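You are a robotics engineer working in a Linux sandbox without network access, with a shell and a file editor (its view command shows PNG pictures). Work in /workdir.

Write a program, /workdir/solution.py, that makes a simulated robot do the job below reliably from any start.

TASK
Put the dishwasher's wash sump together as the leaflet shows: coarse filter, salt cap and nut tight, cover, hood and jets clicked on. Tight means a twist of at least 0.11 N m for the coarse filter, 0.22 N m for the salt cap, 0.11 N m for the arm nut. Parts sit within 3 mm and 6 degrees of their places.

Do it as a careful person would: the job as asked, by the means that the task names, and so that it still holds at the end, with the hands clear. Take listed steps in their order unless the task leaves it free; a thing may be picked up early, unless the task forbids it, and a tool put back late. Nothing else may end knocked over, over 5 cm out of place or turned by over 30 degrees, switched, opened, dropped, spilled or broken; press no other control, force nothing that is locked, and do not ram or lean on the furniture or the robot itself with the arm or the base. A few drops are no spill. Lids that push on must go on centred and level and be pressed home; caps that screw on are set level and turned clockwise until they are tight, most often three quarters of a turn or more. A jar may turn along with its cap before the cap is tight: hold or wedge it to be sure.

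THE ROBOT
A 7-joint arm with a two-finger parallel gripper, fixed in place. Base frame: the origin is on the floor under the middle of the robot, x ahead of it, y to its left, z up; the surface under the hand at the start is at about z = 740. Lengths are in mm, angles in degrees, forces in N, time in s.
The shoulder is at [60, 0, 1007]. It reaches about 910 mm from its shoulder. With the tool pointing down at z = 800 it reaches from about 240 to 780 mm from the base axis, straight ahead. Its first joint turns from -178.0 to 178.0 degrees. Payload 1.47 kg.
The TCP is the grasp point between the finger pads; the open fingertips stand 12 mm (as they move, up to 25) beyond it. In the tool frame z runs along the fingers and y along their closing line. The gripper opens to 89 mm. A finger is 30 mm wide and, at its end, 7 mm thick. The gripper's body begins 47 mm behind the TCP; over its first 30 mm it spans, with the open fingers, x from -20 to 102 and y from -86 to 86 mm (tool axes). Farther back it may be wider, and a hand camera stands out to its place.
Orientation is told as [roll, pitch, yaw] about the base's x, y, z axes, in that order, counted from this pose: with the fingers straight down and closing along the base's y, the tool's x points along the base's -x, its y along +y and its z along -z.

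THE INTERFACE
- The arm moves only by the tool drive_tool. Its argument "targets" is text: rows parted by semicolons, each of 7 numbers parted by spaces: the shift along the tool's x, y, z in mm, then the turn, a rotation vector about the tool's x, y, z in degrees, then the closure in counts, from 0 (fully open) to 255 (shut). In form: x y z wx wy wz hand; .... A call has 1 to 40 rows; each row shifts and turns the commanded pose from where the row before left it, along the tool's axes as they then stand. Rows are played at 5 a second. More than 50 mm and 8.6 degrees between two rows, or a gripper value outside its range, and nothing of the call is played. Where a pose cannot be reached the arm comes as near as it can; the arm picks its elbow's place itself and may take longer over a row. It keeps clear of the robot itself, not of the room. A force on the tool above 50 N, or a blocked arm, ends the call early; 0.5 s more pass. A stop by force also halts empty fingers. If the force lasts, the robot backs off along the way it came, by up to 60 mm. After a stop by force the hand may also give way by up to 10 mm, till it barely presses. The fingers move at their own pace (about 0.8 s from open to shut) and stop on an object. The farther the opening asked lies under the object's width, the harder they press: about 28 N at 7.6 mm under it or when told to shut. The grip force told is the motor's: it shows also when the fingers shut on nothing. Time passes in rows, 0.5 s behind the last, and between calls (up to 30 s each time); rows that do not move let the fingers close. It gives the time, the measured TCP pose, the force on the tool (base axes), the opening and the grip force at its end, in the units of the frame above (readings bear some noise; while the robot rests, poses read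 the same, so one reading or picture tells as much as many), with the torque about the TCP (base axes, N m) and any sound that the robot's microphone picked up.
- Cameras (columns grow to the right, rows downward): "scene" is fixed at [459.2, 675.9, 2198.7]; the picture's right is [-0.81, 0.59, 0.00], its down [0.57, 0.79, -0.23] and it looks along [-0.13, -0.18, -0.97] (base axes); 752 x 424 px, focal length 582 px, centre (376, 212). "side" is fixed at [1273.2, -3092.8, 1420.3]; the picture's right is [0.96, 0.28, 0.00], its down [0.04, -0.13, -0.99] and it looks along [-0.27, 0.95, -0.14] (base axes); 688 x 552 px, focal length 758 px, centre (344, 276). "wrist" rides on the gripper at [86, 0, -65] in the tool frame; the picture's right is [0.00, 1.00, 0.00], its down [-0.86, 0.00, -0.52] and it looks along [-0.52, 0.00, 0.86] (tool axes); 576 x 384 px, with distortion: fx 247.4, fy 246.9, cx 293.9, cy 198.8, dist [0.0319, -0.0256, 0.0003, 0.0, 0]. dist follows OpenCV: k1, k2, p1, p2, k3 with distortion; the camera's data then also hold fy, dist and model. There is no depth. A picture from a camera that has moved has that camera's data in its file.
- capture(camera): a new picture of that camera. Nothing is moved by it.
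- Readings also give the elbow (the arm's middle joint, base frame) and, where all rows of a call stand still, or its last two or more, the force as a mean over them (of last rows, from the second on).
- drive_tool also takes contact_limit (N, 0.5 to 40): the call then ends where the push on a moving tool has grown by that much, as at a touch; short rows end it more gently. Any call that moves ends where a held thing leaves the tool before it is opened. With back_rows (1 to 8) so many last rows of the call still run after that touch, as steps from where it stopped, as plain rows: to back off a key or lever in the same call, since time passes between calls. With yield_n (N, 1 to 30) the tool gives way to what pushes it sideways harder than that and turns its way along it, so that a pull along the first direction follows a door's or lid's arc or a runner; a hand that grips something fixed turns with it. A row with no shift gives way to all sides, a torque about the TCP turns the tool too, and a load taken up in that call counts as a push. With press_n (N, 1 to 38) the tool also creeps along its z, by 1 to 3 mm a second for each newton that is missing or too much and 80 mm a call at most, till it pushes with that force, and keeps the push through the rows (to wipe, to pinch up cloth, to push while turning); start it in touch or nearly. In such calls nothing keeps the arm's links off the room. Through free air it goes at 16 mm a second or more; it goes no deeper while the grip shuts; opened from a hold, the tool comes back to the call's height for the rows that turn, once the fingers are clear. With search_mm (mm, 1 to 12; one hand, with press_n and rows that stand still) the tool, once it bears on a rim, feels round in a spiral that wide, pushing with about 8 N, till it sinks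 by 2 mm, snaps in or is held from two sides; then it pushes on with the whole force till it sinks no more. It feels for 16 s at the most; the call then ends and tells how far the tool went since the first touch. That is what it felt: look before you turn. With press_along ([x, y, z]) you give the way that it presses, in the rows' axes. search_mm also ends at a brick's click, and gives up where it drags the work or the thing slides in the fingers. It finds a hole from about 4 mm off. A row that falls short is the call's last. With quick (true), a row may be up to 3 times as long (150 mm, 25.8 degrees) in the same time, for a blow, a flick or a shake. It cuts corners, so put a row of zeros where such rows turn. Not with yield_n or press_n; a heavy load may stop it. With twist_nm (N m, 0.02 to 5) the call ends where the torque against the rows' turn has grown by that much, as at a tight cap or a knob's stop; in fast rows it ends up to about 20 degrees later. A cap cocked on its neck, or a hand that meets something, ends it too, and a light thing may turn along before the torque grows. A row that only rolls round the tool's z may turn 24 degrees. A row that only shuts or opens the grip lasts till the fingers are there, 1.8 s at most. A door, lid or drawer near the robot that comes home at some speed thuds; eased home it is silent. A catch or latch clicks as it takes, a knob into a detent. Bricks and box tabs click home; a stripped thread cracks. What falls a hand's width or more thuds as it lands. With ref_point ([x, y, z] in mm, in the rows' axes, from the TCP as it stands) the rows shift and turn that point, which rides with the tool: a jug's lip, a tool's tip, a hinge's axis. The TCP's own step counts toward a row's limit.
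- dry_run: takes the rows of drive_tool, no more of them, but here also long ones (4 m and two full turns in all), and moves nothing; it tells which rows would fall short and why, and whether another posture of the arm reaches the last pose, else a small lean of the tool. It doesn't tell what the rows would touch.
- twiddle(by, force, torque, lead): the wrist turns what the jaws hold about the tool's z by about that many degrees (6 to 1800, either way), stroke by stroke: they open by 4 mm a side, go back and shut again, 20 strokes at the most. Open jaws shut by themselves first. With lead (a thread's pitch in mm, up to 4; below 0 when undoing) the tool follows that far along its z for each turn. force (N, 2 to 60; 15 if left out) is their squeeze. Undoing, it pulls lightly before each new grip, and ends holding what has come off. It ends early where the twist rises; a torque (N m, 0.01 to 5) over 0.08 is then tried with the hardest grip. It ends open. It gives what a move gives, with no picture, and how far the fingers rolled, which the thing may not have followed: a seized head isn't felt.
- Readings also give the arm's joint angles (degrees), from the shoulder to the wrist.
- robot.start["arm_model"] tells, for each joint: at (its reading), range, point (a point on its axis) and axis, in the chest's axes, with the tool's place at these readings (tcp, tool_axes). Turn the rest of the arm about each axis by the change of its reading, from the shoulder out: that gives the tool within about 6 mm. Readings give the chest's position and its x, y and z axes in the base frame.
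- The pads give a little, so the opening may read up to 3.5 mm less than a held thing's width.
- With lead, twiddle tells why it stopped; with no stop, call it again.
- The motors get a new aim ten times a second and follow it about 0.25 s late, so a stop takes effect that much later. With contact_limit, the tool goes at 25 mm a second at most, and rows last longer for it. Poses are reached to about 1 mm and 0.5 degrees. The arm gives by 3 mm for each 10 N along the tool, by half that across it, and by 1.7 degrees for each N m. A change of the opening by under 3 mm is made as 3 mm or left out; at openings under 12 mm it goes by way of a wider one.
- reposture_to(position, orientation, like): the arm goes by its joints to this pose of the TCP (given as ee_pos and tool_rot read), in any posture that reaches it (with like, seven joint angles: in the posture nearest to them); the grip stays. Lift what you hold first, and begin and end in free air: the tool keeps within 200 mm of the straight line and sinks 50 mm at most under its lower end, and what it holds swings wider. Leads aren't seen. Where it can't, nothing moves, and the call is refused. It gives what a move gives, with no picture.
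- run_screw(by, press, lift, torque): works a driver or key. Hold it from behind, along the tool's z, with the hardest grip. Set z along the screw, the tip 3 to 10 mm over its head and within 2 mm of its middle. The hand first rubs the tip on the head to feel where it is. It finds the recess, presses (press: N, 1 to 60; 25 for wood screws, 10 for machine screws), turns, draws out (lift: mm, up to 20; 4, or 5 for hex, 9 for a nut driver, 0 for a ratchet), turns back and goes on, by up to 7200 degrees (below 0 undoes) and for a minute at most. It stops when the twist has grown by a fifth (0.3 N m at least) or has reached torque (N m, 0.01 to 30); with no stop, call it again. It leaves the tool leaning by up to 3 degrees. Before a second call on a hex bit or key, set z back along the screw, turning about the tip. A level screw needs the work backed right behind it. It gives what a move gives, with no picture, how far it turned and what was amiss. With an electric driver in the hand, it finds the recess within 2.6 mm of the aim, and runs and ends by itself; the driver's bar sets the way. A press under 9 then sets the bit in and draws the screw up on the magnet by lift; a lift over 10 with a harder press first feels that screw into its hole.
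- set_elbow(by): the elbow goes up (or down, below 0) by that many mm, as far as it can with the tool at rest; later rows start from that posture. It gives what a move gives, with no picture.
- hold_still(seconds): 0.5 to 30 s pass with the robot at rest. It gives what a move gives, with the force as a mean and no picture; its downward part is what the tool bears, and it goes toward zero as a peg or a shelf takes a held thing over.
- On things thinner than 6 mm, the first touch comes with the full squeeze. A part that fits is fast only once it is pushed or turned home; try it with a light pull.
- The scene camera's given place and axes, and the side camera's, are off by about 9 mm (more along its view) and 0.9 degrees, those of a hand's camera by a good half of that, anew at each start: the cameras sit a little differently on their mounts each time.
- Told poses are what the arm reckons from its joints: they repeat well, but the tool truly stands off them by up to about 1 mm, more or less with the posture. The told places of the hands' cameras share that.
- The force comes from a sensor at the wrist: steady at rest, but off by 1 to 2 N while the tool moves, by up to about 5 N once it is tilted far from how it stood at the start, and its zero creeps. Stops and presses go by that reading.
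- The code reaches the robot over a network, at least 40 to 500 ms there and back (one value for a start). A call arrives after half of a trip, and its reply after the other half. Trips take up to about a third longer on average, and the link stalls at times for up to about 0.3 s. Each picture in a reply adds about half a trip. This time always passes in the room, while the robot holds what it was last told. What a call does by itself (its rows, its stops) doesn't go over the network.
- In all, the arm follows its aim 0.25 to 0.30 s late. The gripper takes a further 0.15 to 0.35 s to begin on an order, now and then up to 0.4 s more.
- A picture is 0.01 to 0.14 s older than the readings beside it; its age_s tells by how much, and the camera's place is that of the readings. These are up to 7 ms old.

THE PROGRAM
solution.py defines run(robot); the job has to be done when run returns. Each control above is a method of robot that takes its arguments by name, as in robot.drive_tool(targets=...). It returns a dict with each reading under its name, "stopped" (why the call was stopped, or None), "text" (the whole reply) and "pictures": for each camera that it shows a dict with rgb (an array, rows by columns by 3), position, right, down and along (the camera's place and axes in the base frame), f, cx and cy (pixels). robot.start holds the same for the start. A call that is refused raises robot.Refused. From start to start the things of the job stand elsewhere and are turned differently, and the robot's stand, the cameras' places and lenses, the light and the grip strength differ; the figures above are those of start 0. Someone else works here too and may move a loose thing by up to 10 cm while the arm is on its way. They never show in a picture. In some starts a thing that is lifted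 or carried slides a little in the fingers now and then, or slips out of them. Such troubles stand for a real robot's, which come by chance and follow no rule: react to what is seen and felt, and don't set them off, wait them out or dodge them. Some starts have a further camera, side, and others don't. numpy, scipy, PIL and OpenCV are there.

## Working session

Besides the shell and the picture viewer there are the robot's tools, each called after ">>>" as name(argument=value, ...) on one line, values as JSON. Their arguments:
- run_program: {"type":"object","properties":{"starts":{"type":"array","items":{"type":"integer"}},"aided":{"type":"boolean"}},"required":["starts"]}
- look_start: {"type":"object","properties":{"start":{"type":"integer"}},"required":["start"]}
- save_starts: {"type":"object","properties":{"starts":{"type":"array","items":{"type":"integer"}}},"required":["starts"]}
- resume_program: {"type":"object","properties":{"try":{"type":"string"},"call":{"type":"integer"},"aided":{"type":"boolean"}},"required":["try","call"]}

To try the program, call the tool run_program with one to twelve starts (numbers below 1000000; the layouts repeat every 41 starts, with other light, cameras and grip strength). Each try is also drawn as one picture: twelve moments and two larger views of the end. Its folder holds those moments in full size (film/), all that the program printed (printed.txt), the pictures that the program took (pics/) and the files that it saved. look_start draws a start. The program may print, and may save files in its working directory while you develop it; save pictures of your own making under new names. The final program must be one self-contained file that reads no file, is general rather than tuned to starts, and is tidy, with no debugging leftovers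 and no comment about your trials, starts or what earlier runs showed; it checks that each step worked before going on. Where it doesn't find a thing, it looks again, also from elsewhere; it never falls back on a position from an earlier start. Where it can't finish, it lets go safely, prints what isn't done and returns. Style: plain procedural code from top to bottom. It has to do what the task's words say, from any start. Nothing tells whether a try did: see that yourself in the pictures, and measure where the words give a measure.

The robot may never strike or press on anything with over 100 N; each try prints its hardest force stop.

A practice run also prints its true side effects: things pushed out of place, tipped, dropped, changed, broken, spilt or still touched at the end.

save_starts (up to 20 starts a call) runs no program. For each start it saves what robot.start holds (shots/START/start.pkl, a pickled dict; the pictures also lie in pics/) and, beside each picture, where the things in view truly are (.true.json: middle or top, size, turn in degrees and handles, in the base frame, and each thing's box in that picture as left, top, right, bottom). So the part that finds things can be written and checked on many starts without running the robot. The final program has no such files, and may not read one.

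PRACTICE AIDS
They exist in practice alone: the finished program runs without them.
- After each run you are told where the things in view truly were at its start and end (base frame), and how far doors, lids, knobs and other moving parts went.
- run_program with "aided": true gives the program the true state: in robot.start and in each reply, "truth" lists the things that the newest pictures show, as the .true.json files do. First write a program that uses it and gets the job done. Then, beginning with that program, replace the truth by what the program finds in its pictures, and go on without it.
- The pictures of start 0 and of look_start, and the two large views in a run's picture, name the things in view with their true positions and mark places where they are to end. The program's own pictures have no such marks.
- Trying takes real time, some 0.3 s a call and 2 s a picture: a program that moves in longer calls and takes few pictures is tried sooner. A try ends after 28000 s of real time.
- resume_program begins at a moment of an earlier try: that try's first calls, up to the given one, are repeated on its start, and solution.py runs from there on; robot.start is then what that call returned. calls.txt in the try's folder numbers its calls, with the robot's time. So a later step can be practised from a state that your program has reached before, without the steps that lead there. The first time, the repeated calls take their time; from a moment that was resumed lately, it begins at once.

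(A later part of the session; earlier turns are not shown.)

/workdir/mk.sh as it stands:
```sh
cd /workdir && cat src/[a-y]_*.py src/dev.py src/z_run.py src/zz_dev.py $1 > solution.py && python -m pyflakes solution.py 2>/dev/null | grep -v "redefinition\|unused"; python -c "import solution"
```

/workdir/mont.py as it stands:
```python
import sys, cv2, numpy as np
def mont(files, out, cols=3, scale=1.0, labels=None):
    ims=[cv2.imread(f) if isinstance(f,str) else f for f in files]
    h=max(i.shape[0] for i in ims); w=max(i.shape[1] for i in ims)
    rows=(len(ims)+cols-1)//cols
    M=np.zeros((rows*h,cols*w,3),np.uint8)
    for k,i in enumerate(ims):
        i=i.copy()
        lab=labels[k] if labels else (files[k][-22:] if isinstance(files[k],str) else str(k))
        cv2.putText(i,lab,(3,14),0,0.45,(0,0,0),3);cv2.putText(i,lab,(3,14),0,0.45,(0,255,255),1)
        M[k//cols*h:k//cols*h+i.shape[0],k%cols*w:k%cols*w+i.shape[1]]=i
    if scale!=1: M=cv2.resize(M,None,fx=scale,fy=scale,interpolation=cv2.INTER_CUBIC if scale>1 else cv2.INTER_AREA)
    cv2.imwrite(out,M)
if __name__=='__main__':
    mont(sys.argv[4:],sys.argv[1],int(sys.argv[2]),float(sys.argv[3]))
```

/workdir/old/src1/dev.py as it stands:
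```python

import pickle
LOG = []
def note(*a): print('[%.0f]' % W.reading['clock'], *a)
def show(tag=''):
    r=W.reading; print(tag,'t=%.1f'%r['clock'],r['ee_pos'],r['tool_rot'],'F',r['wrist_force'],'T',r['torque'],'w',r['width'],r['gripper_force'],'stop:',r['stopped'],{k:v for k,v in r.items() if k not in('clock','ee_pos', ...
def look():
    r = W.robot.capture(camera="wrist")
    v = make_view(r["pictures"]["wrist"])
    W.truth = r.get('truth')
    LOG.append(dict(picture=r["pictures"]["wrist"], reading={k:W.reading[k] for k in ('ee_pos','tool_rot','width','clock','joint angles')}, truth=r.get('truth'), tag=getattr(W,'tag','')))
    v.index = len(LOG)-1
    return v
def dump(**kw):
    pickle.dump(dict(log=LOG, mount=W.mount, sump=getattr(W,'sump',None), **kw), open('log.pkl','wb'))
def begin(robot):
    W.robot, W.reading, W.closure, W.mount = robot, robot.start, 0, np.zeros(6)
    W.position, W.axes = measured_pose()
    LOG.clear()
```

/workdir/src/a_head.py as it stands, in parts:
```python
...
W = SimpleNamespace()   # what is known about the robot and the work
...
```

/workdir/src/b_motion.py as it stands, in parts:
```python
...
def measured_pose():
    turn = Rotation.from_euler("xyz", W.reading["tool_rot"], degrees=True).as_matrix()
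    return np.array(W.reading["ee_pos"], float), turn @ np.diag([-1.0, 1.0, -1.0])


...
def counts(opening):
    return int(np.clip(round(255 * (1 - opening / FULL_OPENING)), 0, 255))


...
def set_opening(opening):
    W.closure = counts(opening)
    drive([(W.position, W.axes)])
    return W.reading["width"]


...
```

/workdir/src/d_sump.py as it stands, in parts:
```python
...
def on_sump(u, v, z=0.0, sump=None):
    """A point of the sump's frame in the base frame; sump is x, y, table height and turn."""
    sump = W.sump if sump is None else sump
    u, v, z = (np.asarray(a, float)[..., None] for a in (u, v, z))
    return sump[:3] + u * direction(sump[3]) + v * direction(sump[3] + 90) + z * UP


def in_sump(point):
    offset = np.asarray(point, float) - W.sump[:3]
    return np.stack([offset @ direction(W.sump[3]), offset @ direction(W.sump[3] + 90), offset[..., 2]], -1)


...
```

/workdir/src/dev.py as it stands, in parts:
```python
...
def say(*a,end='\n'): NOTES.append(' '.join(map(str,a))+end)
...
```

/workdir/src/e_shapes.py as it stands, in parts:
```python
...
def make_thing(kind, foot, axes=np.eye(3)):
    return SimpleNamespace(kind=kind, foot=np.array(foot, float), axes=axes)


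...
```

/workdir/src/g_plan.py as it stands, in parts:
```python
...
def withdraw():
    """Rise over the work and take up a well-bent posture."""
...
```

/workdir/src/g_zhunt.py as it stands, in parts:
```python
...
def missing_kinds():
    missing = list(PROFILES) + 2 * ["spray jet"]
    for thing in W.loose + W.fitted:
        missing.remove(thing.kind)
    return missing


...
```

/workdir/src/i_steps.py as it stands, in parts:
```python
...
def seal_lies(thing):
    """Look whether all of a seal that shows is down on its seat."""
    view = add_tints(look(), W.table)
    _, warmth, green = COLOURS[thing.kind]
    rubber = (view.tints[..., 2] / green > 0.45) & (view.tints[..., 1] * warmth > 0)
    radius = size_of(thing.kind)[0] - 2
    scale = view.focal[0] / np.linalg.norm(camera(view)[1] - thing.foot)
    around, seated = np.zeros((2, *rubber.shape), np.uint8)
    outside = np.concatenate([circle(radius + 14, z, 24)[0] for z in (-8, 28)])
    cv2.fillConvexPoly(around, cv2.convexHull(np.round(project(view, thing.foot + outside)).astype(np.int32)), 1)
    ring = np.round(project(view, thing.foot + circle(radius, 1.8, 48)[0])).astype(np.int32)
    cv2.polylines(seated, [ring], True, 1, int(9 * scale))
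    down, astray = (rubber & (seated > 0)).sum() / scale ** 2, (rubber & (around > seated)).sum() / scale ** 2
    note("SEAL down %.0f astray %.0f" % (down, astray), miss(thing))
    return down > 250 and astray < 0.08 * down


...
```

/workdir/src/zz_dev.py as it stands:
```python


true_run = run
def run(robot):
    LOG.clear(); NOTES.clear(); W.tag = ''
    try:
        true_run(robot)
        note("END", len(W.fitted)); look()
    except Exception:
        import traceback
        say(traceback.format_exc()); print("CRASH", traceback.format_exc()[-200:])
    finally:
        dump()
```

```bash
cd /workdir; for d in runs/032_*; do echo $d $(grep -h "pick\|BIAS\|SEAL\|ELBOW\|LOST\|seal off" $d/notes.txt | sed 's/^\[[0-9]*\] //; s/pick.*heading/H/; s/lean 35//; s/SEAL down//; s/astray //; s/TRUE\[.*\]//; s/ELBOW.*/ELBOW/; s/seal off by.*down/d/' | tr '\n' '|'); done
```

```text
runs/032_start0 H -95 |d 4.5|d 4.5|BIAS 0.0| 567 0 t0|H 33 |ELBOW|d 5.6|d 5.6|BIAS 0.0| 444 0 t0|
runs/032_start1 H -132 |d 4.8|d 4.8|BIAS 0.0| 544 0 t0|H 36 |d 0.7|d 0.7|d 0.7|d 0.7|d 0.7|BIAS 0.0| 492 0 t0|
runs/032_start2 H -128 |d 3.2|d 3.2|d 3.2|BIAS 0.0| 536 0 t0|H 40 |d 0.1|BIAS 0.0| 437 268 t17| 467 0 t0|
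runs/032_start20 H -146 |ELBOW|ELBOW|d 4.4|d 4.4|d 4.4|d 4.4|d 4.4|BIAS 0.6| 531 0 t0|H 29 |d 3.8|d 3.8|BIAS 0.6| 465 0 t0|
runs/032_start21 H -95 |d 7.7|d 7.7|d 7.7|d 7.7|d 7.7|d 7.7|BIAS 0.6| 533 0 t0|H 33 |d 4.6|d 4.6|d 4.6|d 4.6|d 4.6|d 4.6|BIAS 0.6| 497 0 t0|
runs/032_start23 H -89 |d 10.1|d 10.1|BIAS 0.6| 545 0 t0|H 90 |d 3.5|d 3.5|BIAS 0.6| 465 0 t0|
runs/032_start24 H -99 |d 5.3|d 5.3|BIAS 0.6| 550 0 t0|H 74 |ELBOW|ELBOW|d 8.7|d 8.7|BIAS 0.6|ELBOW| 467 0 t0|
runs/032_start25 H -144 |d 2.9|d 2.9|d 2.9|d 2.9|BIAS 0.6| 551 0 t0|H 93 |d 8.7|d 8.7|BIAS 0.6| 486 0 t0|
runs/032_start26 H -163 |ELBOW|ELBOW|d 3.9|d 3.9|BIAS 0.0| 573 4 t0|H 12 |ELBOW|ELBOW|d 2.1|d 2.1|d 2.1|BIAS 0.0| 489 0 t0|
runs/032_start29 H -137 |d 8.3|d 8.3|BIAS 0.6| 546 0 t0|H 20 |d 3.6|d 3.6|BIAS 0.6| 513 292 t18| 504 276 t17| 504 208 t17| 464 0 t0|
runs/032_start3 H -92 |d 3.6|d 3.6|d 3.6|BIAS 0.0| 543 0 t0|H 85 |d 5.2|d 5.2|d 5.2|d 5.2|BIAS 0.0| 491 0 t0|
runs/032_start4 H -124 |d 6.7|d 6.7|d 6.7|d 6.7|d 6.7|d 6.7|BIAS 0.6| 541 0 t0|H 102 |d 5.1|d 5.1|BIAS 0.6| 496 327 t17| 450 0 t0|
```

```bash
cd /workdir; for d in runs/0[12]*_start* runs/031*; do [ -f $d/printed.txt ] && grep -h "not where it was\|met something\|missed" $d/printed.txt | head -1 | sed "s#^#$d #"; done | awk '{print $1, $4,$5,$6,$7,$8,$9,$10,$11}' | cut -c6-90 | tail -40; ls runs | sed 's/_.*//' | uniq -c | tr '\n' ' '
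```

```text
023_start3 the fine filter is not where it was
024_start0 the fingers met something at the spray jet
026_start0 the fingers missed the arm nut0.0  
026_start10 the fingers missed the pump cover0.0  
026_start11 the check valve is not where it was
026_start12 the fingers met something at the pump seal3.2214981542744
026_start13 the fingers missed the spray jet0.0  
026_start8 the fingers missed the arm nut0.0  
026_start9 the check valve is not where it was
028_start0 the fine filter is not where it was
028_start11 the filter plate is not where it was
029_start0 the fingers missed the check valve  
029_start2 the fingers met something at the bearing ring
029_start4 the spray arm is not where it was
031_start24 the impeller is not where it was 
031_start25 the fine filter is not where it was
031_start26 the fine filter is not where it was
031_start27 the pump cover is not where it was
031_start28 the impeller is not where it was 
031_start29 the fingers met something at the filter plate
      1 003       1 004       1 005       1 006       1 007      12 008       1 009       1 010       1 011       1 012       1 013       1 014       1 015       1 016       1 017       1 018       2 019       1 020       1 021       1 022       1 023       6 024       1 025      12 026      12 027       3 028      10 029      10 030      12 031      12 032 
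```

```bash
cd /workdir; cat > e33.py <<'EOF'

true_go = go
def go(poses):
    lateral = np.linalg.norm((poses[-1][0] - W.position)[:2]) > 30
    if W.held and getattr(W, 'drop', None) is not None and (lateral or (W.drop < 0.3 and poses[-1][0][2] > W.position[2] + 30)):
        k = len(poses) - 1 if not lateral else int(max(0, W.drop - 0.3) / 0.7 * max(0, len(poses) - 2)); W.drop = None
        poses = poses[:k + 3] + 2 * poses[:k + 3][-1:]
        rows = []
        for i, (position, axes) in enumerate(poses):
            shift = W.axes.T @ (position - W.position); turn = Rotation.from_matrix(W.axes.T @ axes).as_rotvec(degrees=True)
            rows.append(" ".join("%.3f" % x for x in [*shift, *turn]) + " %d" % (counts(W.grip_width + 12) if i >= k else 255))
            W.position, W.axes = position, axes
        W.reading = W.robot.drive_tool(targets="; ".join(rows))
        W.position, W.axes = measured_pose()
        note("DROPPED", W.held.kind, in_sump(W.position).round())
        held, W.held = W.held, None
        set_opening(W.grip_width + 14); W.held = held
        set_opening(0)
    return true_go(poses)
true_carry = carry_out
def carry_out(fit, kind, *details):
    W.drop = RNG().uniform(0, 1) if RNG().uniform() < SHARE else None
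    dropped, t0 = W.drop is not None, W.reading['clock']
    try:
        true_carry(fit, kind, *details)
        if dropped: note("RECOVERED", kind, round(W.reading['clock'] - t0)); print("OK", kind, round(W.reading['clock'] - t0))
    except (Mishap, W.robot.Refused):
        note("FAILED", kind)
        if W.held: raise
        withdraw()
        if kind in missing_kinds(): W.fitted.append(make_thing(kind, on_sump(-400, 0, -300)))
        if kind in ("spray arm",): raise
def RNG():
    if not hasattr(W, 'rng') or W.rng_for is not W.robot.start["joint angles"]:
        W.rng_for = W.robot.start["joint angles"]; W.rng = np.random.default_rng(int(abs(sum(W.rng_for)) * 10) + SALT)
    return W.rng
true_note = note
def note(*a):
    if a[0] == "LOST": say('[%.0f]' % W.reading['clock'], *a)
    else: true_note(*a)
TRIES = 7
SALT, SHARE, STEPS = 1, 0.7, STEPS[:6]
EOF
sh mk.sh e33.py
```

```text
(no output)
```

>>> run_program(starts=[1,2,3,4,5,6,7,8,9,10,12,13], aided=true)

```text
start 1: the program ran to its end; ended at 1744 s after 805 calls; force stops 0; side effects: none; picture: runs/033_start1/film.png
truly, at the start (base frame, mm): fine filter middle [293.0, 705.0, 763.0], turned 156.0 degrees; filter plate middle [155.0, 549.0, 749.0], turned 87.0 degrees; pump impeller middle [334.0, 641.0, 757.0], turned -24.0 degrees; pump seal middle [577.0, 339.0, 751.0], turned -44.0 degrees; check valve middle [526.0, 119.0, 756.0], turned 81.0 degrees; salt seal middle [518.0, 278.0, 751.0], turned -44.0 degrees; bearing ring middle [466.0, 224.0, 751.0], turned -44.0 degrees; spray arm middle [334.0, 343.0, 752.0], turned -41.0 degrees; coarse filter middle [430.0, 597.0, 764.0], turned 24.0 degrees; pump cover middle [238.0, 652.0, 753.0], turned 52.0 degrees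; valve hood middle [702.0, 355.0, 754.0], turned 69.0 degrees; salt cap middle [524.0, 513.0, 750.0], turned 124.0 degrees; arm nut middle [683.0, 252.0, 749.0], turned -104.0 degrees; spray jet middle [627.0, 260.0, 748.0], turned 141.0 degrees; spray jet middle [443.0, 168.0, 748.0], turned -161.0 degrees; ring rest middle [522.0, 281.0, 744.0], turned -44.0 degrees
truly, at the end (base frame, mm): fine filter middle [319.0, 765.0, 764.0], turned -76.0 degrees; filter plate middle [381.0, 472.0, 788.0], turned 130.0 degrees; pump impeller middle [314.0, 701.0, 753.0], turned -61.0 degrees; pump seal middle [407.0, 383.0, 764.0], turned -2.0 degrees; check valve middle [444.0, 340.0, 768.0], turned -121.0 degrees; salt seal middle [520.0, 276.0, 751.0], turned -45.0 degrees; bearing ring middle [466.0, 223.0, 751.0], turned -46.0 degrees; spray arm middle [334.0, 343.0, 752.0], turned -41.0 degrees; coarse filter middle [381.0, 472.0, 786.0], turned 39.0 degrees; pump cover middle [238.0, 652.0, 753.0], turned 52.0 degrees; valve hood middle [702.0, 355.0, 754.0], turned 69.0 degrees; salt cap middle [524.0, 513.0, 750.0], turned 124.0 degrees; spray jet middle [443.0, 168.0, 748.0], turned -161.0 degrees; spray jet middle [175.0, 433.0, 748.0], turned 50.0 degrees; ring rest middle [524.0, 279.0, 744.0], turned -46.0 degrees
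[411] FAILED fine filter
OK filter plate 181
OK check valve 217
[1521] FAILED impeller
OK pump seal 212

start 2: the program ran to its end; ended at 1940 s after 835 calls; force stops 0; side effects: none; picture: runs/033_start2/film.png
truly, at the start (base frame, mm): fine filter middle [158.0, 590.0, 763.0], turned 118.0 degrees; filter plate middle [32.0, 567.0, 749.0], turned 31.0 degrees; pump seal middle [548.0, 368.0, 751.0], turned -41.0 degrees; check valve middle [391.0, 141.0, 756.0], turned 152.0 degrees; salt seal middle [492.0, 304.0, 751.0], turned -41.0 degrees; bearing ring middle [442.0, 248.0, 751.0], turned -41.0 degrees; spray arm middle [224.0, 369.0, 752.0], turned -44.0 degrees; coarse filter middle [226.0, 762.0, 764.0], turned -98.0 degrees; pump cover middle [278.0, 674.0, 753.0], turned -176.0 degrees; valve hood middle [392.0, 323.0, 754.0], turned -61.0 degrees; salt cap middle [645.0, 380.0, 750.0], turned 117.0 degrees; arm nut middle [436.0, 168.0, 749.0], turned -8.0 degrees; spray jet middle [353.0, 221.0, 748.0], turned -35.0 degrees; spray jet middle [194.0, 330.0, 748.0], turned 112.0 degrees; spray jet middle [470.0, 214.0, 748.0], turned 46.0 degrees; sump leaflet middle [515.0, 660.0, 873.0], turned -48.0 degrees
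truly, at the end (base frame, mm): fine filter middle [275.0, 507.0, 775.0], turned -150.0 degrees; filter plate middle [275.0, 507.0, 788.0], turned 67.0 degrees; pump impeller middle [302.0, 419.0, 769.0], turned 164.0 degrees; pump seal middle [302.0, 419.0, 764.0], turned -1.0 degrees; check valve middle [338.0, 375.0, 768.0], turned 29.0 degrees; salt seal middle [492.0, 304.0, 751.0], turned -41.0 degrees; bearing ring middle [443.0, 248.0, 751.0], turned -41.0 degrees; spray arm middle [224.0, 369.0, 752.0], turned -44.0 degrees; coarse filter middle [275.0, 507.0, 786.0], turned -158.0 degrees; pump cover middle [278.0, 674.0, 753.0], turned -176.0 degrees; valve hood middle [392.0, 323.0, 754.0], turned -61.0 degrees; salt cap middle [645.0, 380.0, 750.0], turned 117.0 degrees; arm nut middle [436.0, 168.0, 749.0], turned -8.0 degrees; spray jet middle [353.0, 221.0, 748.0], turned -35.0 degrees; spray jet middle [194.0, 330.0, 748.0], turned 112.0 degrees; spray jet middle [470.0, 214.0, 748.0], turned 46.0 degrees
OK filter plate 116
OK check valve 1112
OK impeller 273
OK pump seal 148

start 3: the program ran to its end; ended at 712 s after 359 calls; force stops 0; side effects: sump fine on the floor; picture: runs/033_start3/film.png
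truly, at the start (base frame, mm): fine filter middle [505.0, 311.0, 763.0], turned -55.0 degrees; filter plate middle [326.0, 304.0, 749.0], turned -65.0 degrees; pump impeller middle [432.0, 370.0, 757.0], turned -79.0 degrees; pump seal middle [590.0, -213.0, 751.0], turned -95.0 degrees; check valve middle [270.0, -271.0, 756.0], turned -31.0 degrees; salt seal middle [506.0, -206.0, 751.0], turned -95.0 degrees; bearing ring middle [431.0, -200.0, 751.0], turned -95.0 degrees; spray arm middle [286.0, 47.0, 752.0], turned -88.0 degrees; coarse filter middle [565.0, 226.0, 764.0], turned -146.0 degrees; pump cover middle [624.0, 340.0, 753.0], turned 133.0 degrees; valve hood middle [370.0, -147.0, 754.0], turned -148.0 degrees; salt cap middle [573.0, -87.0, 750.0], turned -105.0 degrees; arm nut middle [449.0, -271.0, 749.0], turned 22.0 degrees; spray jet middle [338.0, 9.0, 748.0], turned 106.0 degrees; spray jet middle [265.0, -150.0, 748.0], turned -167.0 degrees; spray jet middle [403.0, -89.0, 748.0], turned -168.0 degrees
truly, at the end (base frame, mm): fine filter middle [-606.0, -3785.0, 24.0], turned 9.0 degrees; filter plate middle [454.0, 114.0, 788.0], turned 1.0 degrees; pump impeller middle [410.0, 33.0, 769.0], turned -101.0 degrees; pump seal middle [409.0, 33.0, 764.0], turned -96.0 degrees; check valve middle [405.0, -25.0, 768.0], turned 172.0 degrees; salt seal middle [505.0, -210.0, 751.0], turned -90.0 degrees; bearing ring middle [430.0, -209.0, 751.0], turned -91.0 degrees; spray arm middle [286.0, 47.0, 752.0], turned -88.0 degrees; coarse filter middle [453.0, 114.0, 786.0], turned -144.0 degrees; pump cover middle [624.0, 340.0, 753.0], turned 133.0 degrees; valve hood middle [370.0, -147.0, 754.0], turned -148.0 degrees; salt cap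 middle [573.0, -87.0, 750.0], turned -105.0 degrees; arm nut middle [449.0, -271.0, 749.0], turned 22.0 degrees; spray jet middle [338.0, 9.0, 748.0], turned 106.0 degrees; spray jet middle [265.0, -150.0, 748.0], turned -167.0 degrees; spray jet middle [403.0, -89.0, 748.0], turned -168.0 degrees
[438] FAILED fine filter

start 4: the simulator could not run this start; take another

start 5: the program ran to its end; ended at 713 s after 382 calls; force stops 0; side effects: none; picture: runs/033_start5/film.png
truly, at the start (base frame, mm): fine filter middle [246.0, 666.0, 763.0], turned 109.0 degrees; filter plate middle [96.0, 497.0, 749.0], turned 40.0 degrees; pump seal middle [588.0, 270.0, 751.0], turned -57.0 degrees; check valve middle [555.0, 406.0, 756.0], turned -4.0 degrees; salt seal middle [516.0, 224.0, 751.0], turned -57.0 degrees; bearing ring middle [453.0, 183.0, 751.0], turned -57.0 degrees; spray arm middle [289.0, 296.0, 752.0], turned -45.0 degrees; coarse filter middle [444.0, 490.0, 764.0], turned -36.0 degrees; pump cover middle [357.0, 590.0, 753.0], turned 66.0 degrees; valve hood middle [752.0, 308.0, 754.0], turned -72.0 degrees; salt cap middle [582.0, 138.0, 750.0], turned -49.0 degrees; arm nut middle [631.0, 322.0, 749.0], turned -92.0 degrees; spray jet middle [433.0, 248.0, 748.0], turned -155.0 degrees; spray jet middle [674.0, 259.0, 748.0], turned -143.0 degrees; ring rest middle [520.0, 227.0, 744.0], turned -57.0 degrees; plate hoop middle [656.0, 62.0, 798.0], turned 45.0 degrees
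truly, at the end (base frame, mm): fine filter middle [346.0, 437.0, 775.0], turned -134.0 degrees; filter plate middle [346.0, 436.0, 788.0], turned 129.0 degrees; pump impeller middle [372.0, 348.0, 769.0], turned -60.0 degrees; pump seal middle [372.0, 347.0, 764.0], turned -48.0 degrees; check valve middle [409.0, 305.0, 768.0], turned 151.0 degrees; salt seal middle [516.0, 224.0, 751.0], turned -57.0 degrees; bearing ring middle [453.0, 183.0, 751.0], turned -57.0 degrees; spray arm middle [289.0, 296.0, 752.0], turned -45.0 degrees; coarse filter middle [346.0, 436.0, 786.0], turned 12.0 degrees; pump cover middle [357.0, 590.0, 753.0], turned 66.0 degrees; valve hood middle [752.0, 308.0, 754.0], turned -72.0 degrees; salt cap middle [582.0, 138.0, 750.0], turned -49.0 degrees; spray jet middle [136.0, 403.0, 748.0], turned 60.0 degrees; spray jet middle [433.0, 248.0, 748.0], turned -155.0 degrees; ring rest middle [520.0, 227.0, 744.0], turned -57.0 degrees
OK impeller 180
OK pump seal 205

start 6: the program ran to its end; ended at 1830 s after 785 calls; force stops 0; side effects: none; picture: runs/033_start6/film.png
truly, at the start (base frame, mm): fine filter middle [251.0, 764.0, 763.0], turned -24.0 degrees; filter plate middle [147.0, 511.0, 749.0], turned -42.0 degrees; pump impeller middle [60.0, 562.0, 757.0], turned -52.0 degrees; pump seal middle [639.0, 368.0, 751.0], turned -43.0 degrees; check valve middle [526.0, 453.0, 756.0], turned 122.0 degrees; salt seal middle [581.0, 306.0, 751.0], turned -43.0 degrees; bearing ring middle [530.0, 251.0, 751.0], turned -43.0 degrees; spray arm middle [312.0, 374.0, 752.0], turned -43.0 degrees; coarse filter middle [329.0, 657.0, 764.0], turned 111.0 degrees; pump cover middle [208.0, 631.0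, 753.0], turned 18.0 degrees; valve hood middle [560.0, 208.0, 754.0], turned 23.0 degrees; salt cap middle [451.0, 564.0, 750.0], turned -112.0 degrees; arm nut middle [400.0, 197.0, 749.0], turned 124.0 degrees; spray jet middle [472.0, 278.0, 748.0], turned 176.0 degrees; spray jet middle [685.0, 327.0, 748.0], turned 171.0 degrees; spray jet middle [679.0, 423.0, 748.0], turned 71.0 degrees
truly, at the end (base frame, mm): fine filter middle [345.0, 508.0, 775.0], turned 65.0 degrees; filter plate middle [214.0, 521.0, 757.0], turned -45.0 degrees; pump impeller middle [372.0, 418.0, 769.0], turned -103.0 degrees; pump seal middle [372.0, 418.0, 764.0], turned 140.0 degrees; check valve middle [409.0, 375.0, 768.0], turned -123.0 degrees; salt seal middle [581.0, 306.0, 751.0], turned -43.0 degrees; bearing ring middle [530.0, 251.0, 751.0], turned -43.0 degrees; spray arm middle [312.0, 374.0, 752.0], turned -43.0 degrees; coarse filter middle [346.0, 507.0, 786.0], turned 36.0 degrees; pump cover middle [208.0, 631.0, 753.0], turned 18.0 degrees; valve hood middle [560.0, 208.0, 754.0], turned 23.0 degrees; salt cap middle [451.0, 564.0, 750.0], turned -112.0 degrees; arm nut middle [400.0, 197.0, 749.0], turned 124.0 degrees; spray jet middle [472.0, 278.0, 748.0], turned 176.0 degrees; ring rest middle [584.0, 310.0, 744.0], turned -43.0 degrees; prong tip middle [542.0, 92.0, 749.0], turned -45.0 degrees
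OK fine filter 179
[783] FAILED filter plate
OK coarse filter 312
OK check valve 166
OK impeller 322
OK pump seal 231

start 7: the program ran to its end; ended at 1092 s after 511 calls; force stops 0; side effects: none; picture: runs/033_start7/film.png
truly, at the start (base frame, mm): fine filter middle [290.0, 622.0, 763.0], turned 17.0 degrees; filter plate middle [97.0, 475.0, 749.0], turned 62.0 degrees; pump impeller middle [198.0, 638.0, 757.0], turned -97.0 degrees; pump seal middle [639.0, 292.0, 751.0], turned -45.0 degrees; check valve middle [694.0, 256.0, 756.0], turned 163.0 degrees; salt seal middle [578.0, 232.0, 751.0], turned -45.0 degrees; bearing ring middle [525.0, 179.0, 751.0], turned -45.0 degrees; spray arm middle [268.0, 301.0, 752.0], turned -43.0 degrees; coarse filter middle [358.0, 570.0, 764.0], turned 49.0 degrees; pump cover middle [236.0, 532.0, 753.0], turned -137.0 degrees; valve hood middle [709.0, 332.0, 754.0], turned 108.0 degrees; salt cap middle [544.0, 311.0, 750.0], turned 91.0 degrees; arm nut middle [562.0, 143.0, 749.0], turned 12.0 degrees; spray jet middle [463.0, 161.0, 748.0], turned 46.0 degrees; spray jet middle [457.0, 265.0, 748.0], turned 132.0 degrees; spray jet middle [424.0, 143.0, 748.0], turned -151.0 degrees
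truly, at the end (base frame, mm): fine filter middle [346.0, 437.0, 775.0], turned -8.0 degrees; filter plate middle [345.0, 437.0, 788.0], turned 46.0 degrees; pump impeller middle [372.0, 348.0, 769.0], turned 137.0 degrees; pump seal middle [372.0, 348.0, 764.0], turned -48.0 degrees; check valve middle [409.0, 305.0, 768.0], turned -107.0 degrees; salt seal middle [578.0, 232.0, 751.0], turned -45.0 degrees; bearing ring middle [525.0, 179.0, 751.0], turned -45.0 degrees; spray arm middle [268.0, 301.0, 752.0], turned -43.0 degrees; coarse filter middle [346.0, 436.0, 786.0], turned -92.0 degrees; pump cover middle [235.0, 537.0, 753.0], turned -140.0 degrees; valve hood middle [709.0, 332.0, 754.0], turned 108.0 degrees; salt cap middle [544.0, 311.0, 750.0], turned 91.0 degrees; arm nut middle [562.0, 143.0, 749.0], turned 12.0 degrees; spray jet middle [463.0, 161.0, 748.0], turned 46.0 degrees; spray jet middle [457.0, 265.0, 748.0], turned 132.0 degrees; spray jet middle [424.0, 143.0, 748.0], turned -151.0 degrees
OK fine filter 135
OK filter plate 149
OK coarse filter 312
OK check valve 129
OK impeller 201

start 8: the simulator could not run this start; take another

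start 9: the program ran to its end; ended at 2277 s after 1084 calls; force stops 0; side effects: sump fine on the floor; picture: runs/033_start9/film.png
truly, at the start (base frame, mm): fine filter middle [153.0, 734.0, 763.0], turned 26.0 degrees; filter plate middle [133.0, 572.0, 749.0], turned -22.0 degrees; pump impeller middle [214.0, 689.0, 757.0], turned -121.0 degrees; pump seal middle [568.0, 344.0, 751.0], turned -51.0 degrees; check valve middle [425.0, 317.0, 756.0], turned 165.0 degrees; salt seal middle [502.0, 290.0, 751.0], turned -51.0 degrees; bearing ring middle [444.0, 243.0, 751.0], turned -51.0 degrees; spray arm middle [257.0, 339.0, 752.0], turned -50.0 degrees; coarse filter middle [279.0, 639.0, 764.0], turned 99.0 degrees; pump cover middle [46.0, 647.0, 753.0], turned 122.0 degrees; valve hood middle [678.0, 444.0, 754.0], turned 38.0 degrees; salt cap middle [494.0, 444.0, 750.0], turned -133.0 degrees; arm nut middle [394.0, 194.0, 749.0], turned -38.0 degrees; spray jet middle [468.0, 170.0, 748.0], turned -138.0 degrees; spray jet middle [228.0, 279.0, 748.0], turned -158.0 degrees; spray jet middle [381.0, 328.0, 748.0], turned -178.0 degrees
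truly, at the end (base frame, mm): fine filter middle [450.0, 799.0, 24.0], turned 74.0 degrees; filter plate middle [276.0, 508.0, 788.0], turned -66.0 degrees; pump impeller middle [301.0, 419.0, 769.0], turned -43.0 degrees; pump seal middle [346.0, 422.0, 765.0], turned -2.0 degrees; check valve middle [338.0, 375.0, 768.0], turned 29.0 degrees; salt seal middle [503.0, 290.0, 751.0], turned -51.0 degrees; bearing ring middle [444.0, 243.0, 751.0], turned -51.0 degrees; spray arm middle [257.0, 339.0, 752.0], turned -50.0 degrees; coarse filter middle [275.0, 507.0, 786.0], turned 128.0 degrees; pump cover middle [46.0, 647.0, 753.0], turned 122.0 degrees; valve hood middle [678.0, 444.0, 754.0], turned 38.0 degrees; salt cap middle [494.0, 444.0, 750.0], turned -133.0 degrees; arm nut middle [394.0, 194.0, 749.0], turned -38.0 degrees; spray jet middle [468.0, 170.0, 748.0], turned -138.0 degrees; spray jet middle [228.0, 279.0, 748.0], turned -158.0 degrees; spray jet middle [381.0, 328.0, 748.0], turned -178.0 degrees
[666] FAILED fine filter
OK filter plate 103
OK coarse filter 289
OK check valve 113
OK impeller 636
[2269] FAILED pump seal

start 10: the program ran to its end; ended at 664 s after 316 calls; force stops 0; side effects: none; picture: runs/033_start10/film.png
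truly, at the start (base frame, mm): fine filter middle [311.0, 670.0, 763.0], turned 37.0 degrees; filter plate middle [128.0, 529.0, 749.0], turned -46.0 degrees; pump impeller middle [68.0, 592.0, 757.0], turned 63.0 degrees; pump seal middle [575.0, 359.0, 751.0], turned -31.0 degrees; check valve middle [547.0, 445.0, 756.0], turned 147.0 degrees; salt seal middle [530.0, 286.0, 751.0], turned -31.0 degrees; bearing ring middle [491.0, 222.0, 751.0], turned -31.0 degrees; spray arm middle [297.0, 383.0, 752.0], turned -50.0 degrees; coarse filter middle [227.0, 630.0, 764.0], turned -167.0 degrees; pump cover middle [169.0, 694.0, 753.0], turned -57.0 degrees; valve hood middle [777.0, 423.0, 754.0], turned 66.0 degrees; salt cap middle [610.0, 256.0, 750.0], turned -134.0 degrees; arm nut middle [555.0, 183.0, 749.0], turned -88.0 degrees; spray jet middle [471.0, 142.0, 748.0], turned 38.0 degrees; spray jet middle [428.0, 201.0, 748.0], turned -103.0 degrees; spray jet middle [384.0, 224.0, 748.0], turned -78.0 degrees
truly, at the end (base frame, mm): fine filter middle [346.0, 507.0, 775.0], turned -87.0 degrees; filter plate middle [346.0, 507.0, 788.0], turned -68.0 degrees; pump impeller middle [372.0, 418.0, 769.0], turned 28.0 degrees; pump seal middle [371.0, 418.0, 764.0], turned -1.0 degrees; check valve middle [410.0, 375.0, 768.0], turned -16.0 degrees; salt seal middle [531.0, 286.0, 751.0], turned -32.0 degrees; bearing ring middle [491.0, 222.0, 751.0], turned -32.0 degrees; spray arm middle [297.0, 383.0, 752.0], turned -50.0 degrees; coarse filter middle [346.0, 507.0, 786.0], turned -170.0 degrees; pump cover middle [169.0, 694.0, 753.0], turned -57.0 degrees; valve hood middle [777.0, 423.0, 754.0], turned 66.0 degrees; salt cap middle [610.0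, 256.0, 750.0], turned -134.0 degrees; arm nut middle [555.0, 183.0, 749.0], turned -88.0 degrees; spray jet middle [471.0, 142.0, 748.0], turned 38.0 degrees; spray jet middle [428.0, 201.0, 748.0], turned -103.0 degrees; spray jet middle [384.0, 224.0, 748.0], turned -78.0 degrees
OK fine filter 230
OK check valve 127

start 12: the program ran to its end; ended at 1021 s after 523 calls; force stops 0; side effects: none; picture: runs/033_start12/film.png
truly, at the start (base frame, mm): fine filter middle [209.0, 592.0, 763.0], turned 48.0 degrees; filter plate middle [129.0, 520.0, 749.0], turned -53.0 degrees; pump impeller middle [123.0, 650.0, 757.0], turned -168.0 degrees; pump seal middle [618.0, 330.0, 751.0], turned -63.0 degrees; check valve middle [470.0, 323.0, 756.0], turned 40.0 degrees; salt seal middle [542.0, 291.0, 751.0], turned -63.0 degrees; bearing ring middle [475.0, 257.0, 751.0], turned -63.0 degrees; spray arm middle [248.0, 324.0, 752.0], turned -38.0 degrees; coarse filter middle [344.0, 603.0, 764.0], turned 80.0 degrees; pump cover middle [270.0, 667.0, 753.0], turned 73.0 degrees; valve hood middle [457.0, 184.0, 754.0], turned 129.0 degrees; salt cap middle [546.0, 434.0, 750.0], turned -120.0 degrees; arm nut middle [470.0, 94.0, 749.0], turned 71.0 degrees; spray jet middle [409.0, 143.0, 748.0], turned 101.0 degrees; spray jet middle [626.0, 229.0, 748.0], turned 84.0 degrees; spray jet middle [665.0, 387.0, 748.0], turned -128.0 degrees
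truly, at the end (base frame, mm): fine filter middle [311.0, 471.0, 775.0], turned 100.0 degrees; filter plate middle [311.0, 471.0, 788.0], turned 70.0 degrees; pump impeller middle [337.0, 383.0, 769.0], turned 161.0 degrees; pump seal middle [337.0, 383.0, 764.0], turned -49.0 degrees; check valve middle [374.0, 341.0, 768.0], turned 88.0 degrees; salt seal middle [541.0, 290.0, 751.0], turned -63.0 degrees; bearing ring middle [475.0, 256.0, 751.0], turned -63.0 degrees; spray arm middle [248.0, 324.0, 752.0], turned -38.0 degrees; coarse filter middle [310.0, 472.0, 786.0], turned 155.0 degrees; valve hood middle [457.0, 184.0, 754.0], turned 129.0 degrees; salt cap middle [546.0, 434.0, 750.0], turned -120.0 degrees; arm nut middle [470.0, 94.0, 749.0], turned 71.0 degrees; spray jet middle [409.0, 143.0, 748.0], turned 101.0 degrees; spray jet middle [626.0, 229.0, 748.0], turned 84.0 degrees; ring rest middle [546.0, 293.0, 744.0], turned -63.0 degrees; prong tip middle [542.0, 92.0, 749.0], turned -45.0 degrees
OK fine filter 119
OK filter plate 184
OK coarse filter 145
OK check valve 303
OK pump seal 136

start 13: the program ran to its end; ended at 1480 s after 705 calls; force stops 0; side effects: none; picture: runs/033_start13/film.png
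truly, at the start (base frame, mm): fine filter middle [307.0, 568.0, 763.0], turned -105.0 degrees; filter plate middle [69.0, 533.0, 749.0], turned -30.0 degrees; pump impeller middle [406.0, 275.0, 757.0], turned -139.0 degrees; pump seal middle [558.0, 268.0, 751.0], turned -41.0 degrees; check valve middle [571.0, 369.0, 756.0], turned -132.0 degrees; spray arm middle [218.0, 296.0, 752.0], turned -45.0 degrees; coarse filter middle [306.0, 744.0, 764.0], turned -43.0 degrees; pump cover middle [166.0, 636.0, 753.0], turned 52.0 degrees; valve hood middle [618.0, 230.0, 754.0], turned -145.0 degrees; salt cap middle [477.0, 311.0, 750.0], turned -48.0 degrees; arm nut middle [361.0, 169.0, 749.0], turned -8.0 degrees; spray jet middle [244.0, 201.0, 748.0], turned -158.0 degrees; spray jet middle [375.0, 90.0, 748.0], turned -54.0 degrees
truly, at the end (base frame, mm): fine filter middle [404.0, 596.0, 764.0], turned 39.0 degrees; filter plate middle [275.0, 436.0, 788.0], turned 41.0 degrees; pump impeller middle [301.0, 348.0, 769.0], turned 88.0 degrees; pump seal middle [301.0, 348.0, 764.0], turned 29.0 degrees; check valve middle [339.0, 305.0, 768.0], turned 98.0 degrees; salt seal middle [502.0, 204.0, 751.0], turned -41.0 degrees; bearing ring middle [453.0, 148.0, 751.0], turned -41.0 degrees; spray arm middle [218.0, 296.0, 752.0], turned -45.0 degrees; coarse filter middle [275.0, 436.0, 786.0], turned -31.0 degrees; pump cover middle [165.0, 637.0, 753.0], turned 52.0 degrees; valve hood middle [618.0, 230.0, 754.0], turned -145.0 degrees; salt cap middle [477.0, 311.0, 750.0], turned -48.0 degrees; arm nut middle [361.0, 169.0, 749.0], turned -8.0 degrees; spray jet middle [244.0, 201.0, 748.0], turned -158.0 degrees; spray jet middle [375.0, 90.0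, 748.0], turned -54.0 degrees; spray jet middle [419.0, 206.0, 748.0], turned -162.0 degrees
[726] FAILED fine filter
OK coarse filter 212
OK check valve 231
OK impeller 120
OK pump seal 147
```

```bash
cd /workdir; sec(){ awk -v a="$2" -v b="$3" '$0~a{f=1} f{print} $0~b{exit}' runs/$1/notes.txt | grep -v "flip\|likely\|NARROW" | cut -c1-${4:-150}; }; sec 033_start1 "pick fine" "FAILED fine"; echo; sec 033_start13 "pick fine" "FAILED fine" | head -30; echo;  sec 033_start9 "pick fine" "FAILED fine" | head -14; echo; sec 033_start3 "pick fine" "FAILED fine" | head -8
```

```text
[92] pick fine filter [103. 282.   0.] tilt 0 heading 27 lean 10
[126] sight fine filter 0.75 TRUE[ 0.9 -0.   0.2] t0
[135] set aside fine filter [ -7. 196.  56.] heading 24 lean 10 of 10
[138] DROPPED fine filter [ 21. 218. 115.]
[142] LOST the fine filter slipped out of the fingers
[171] missing ['fine filter', 'impeller'] {'fine filter'}
[180] inspect fine filter [164. 305.  25.] tilt 88 score 0.76 TRUE[-0.2  0.4 -0.7] t90
[180] LOST there was no room to grip the fine filter
[220] missing [] {'fine filter', 'impeller'}
[220] LOST there was no room to grip the fine filter
[278] missing [] {'fine filter', 'impeller'}
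[278] LOST there was no room to grip the fine filter
[327] missing [] {'fine filter', 'impeller'}
[327] LOST there was no room to grip the fine filter
[371] missing [] {'fine filter', 'impeller'}
[371] LOST there was no room to grip the fine filter
[411] missing [] {'fine filter', 'impeller'}
[411] LOST there was no room to grip the fine filter
[411] FAILED fine filter

[104] pick fine filter [115. 125.   0.] tilt 0 heading 11 lean 0
[136] sight fine filter 0.75 TRUE[0.4 0.4 0.2] t0
[146] DROPPED fine filter [116. 125. 112.]
[149] LOST the fine filter slipped out of the fingers
[178] missing ['fine filter'] {'fine filter'}
[198] inspect fine filter [201.  57.  24.] tilt 90 score 0.69 TRUE[0.4 0.3 0.1] t90
[198] drag fine filter [200.  80.  48.] 120 0 20.0
[232] LOST there was no room to grip the fine filter
[269] missing ['fine filter'] {'fine filter'}
[289] inspect fine filter [198.  61.  24.] tilt 90 score 0.75 TRUE[-0.1  0.7  0.1] t90
[289] drag fine filter [197.  84.  48.] 120 0 20.0
[331] LOST there was no room to grip the fine filter
[372] missing ['fine filter'] {'fine filter'}
[397] inspect fine filter [202.  64.  24.] tilt 90 score 0.70 TRUE[0.  0.3 0.1] t90
[397] drag fine filter [202.  87.  47.] 120 0 20.0
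[433] LOST there was no room to grip the fine filter
[468] missing ['fine filter'] {'fine filter'}
[493] inspect fine filter [203.  67.  24.] tilt 90 score 0.69 TRUE[-0.2  1.1  0.2] t90
[493] drag fine filter [203.  90.  47.] 120 0 20.0
[536] LOST there was no room to grip the fine filter
[572] missing ['fine filter'] {'fine filter'}
[592] inspect fine filter [202.  69.  25.] tilt 88 score 0.71 TRUE[ 0.4  0.6 -0.6] t90
[592] drag fine filter [200.  70.  48.] 120 0 20.0
[630] LOST there was no room to grip the fine filter
[665] missing ['fine filter'] {'fine filter'}
[687] inspect fine filter [203.  73.  24.] tilt 90 score 0.74 TRUE[-0.4  1.3  0. ] t90
[687] drag fine filter [203.  96.  47.] 120 0 20.0
[726] LOST there was no room to grip the fine filter
[726] FAILED fine filter

[83] pick fine filter [ 73. 302.   0.] tilt 0 heading 18 lean 10
[116] sight fine filter 0.78 TRUE[ 1.4 -0.9  0.2] t0
[124] set aside fine filter [-158.  286.   57.] heading 21 lean 10 of 10
[128] DROPPED fine filter [-41. 294. 115.]
[129] heard thud
[130] LOST the fine filter slipped out of the fingers
[158] missing ['fine filter'] {'fine filter'}
[185] inspect fine filter [ 77. 315.  52.] tilt 77 score 0.45 TRUE[ 304.7   53.5 -768.2] t90
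[185] pick fine filter [ 77. 337.  57.] tilt 103 heading -90 lean -35
[216] width 0.0
[218] LOST the fingers missed the fine filter
[248] missing ['fine filter'] {'fine filter'}
[278] inspect fine filter [ 76. 315.  53.] tilt 78 score 0.44 TRUE[ 305.6   53.4 -769.3] t90
[278] pick fine filter [ 76. 338.  58.] tilt 102 heading 90 lean 62

[107] pick fine filter [ 51. 252.   0.] tilt 0 heading 35 lean 0
[141] sight fine filter 0.76 TRUE[ 0.2 -0.5  0.2] t0
[152] DROPPED fine filter [ 51. 251. 111.]
[153] heard thud, thud, thud
[155] LOST the fine filter slipped out of the fingers
[168] REFUSED
[193] missing ['fine filter'] {'fine filter'}
[214] inspect fine filter [ 38. 263.  26.] tilt 84 score 0.30 TRUE[-1096.9 -4108.3  -741.9] t90
```

```bash
cd /workdir; python mont.py m.png 2 1.2 $(ls runs/033_start1/film/11*) $(ls runs/033_start13/film/11*) $(ls runs/033_start6/film/11*) $(ls runs/033_start9/film/11*)
```

```text
(no output)
```

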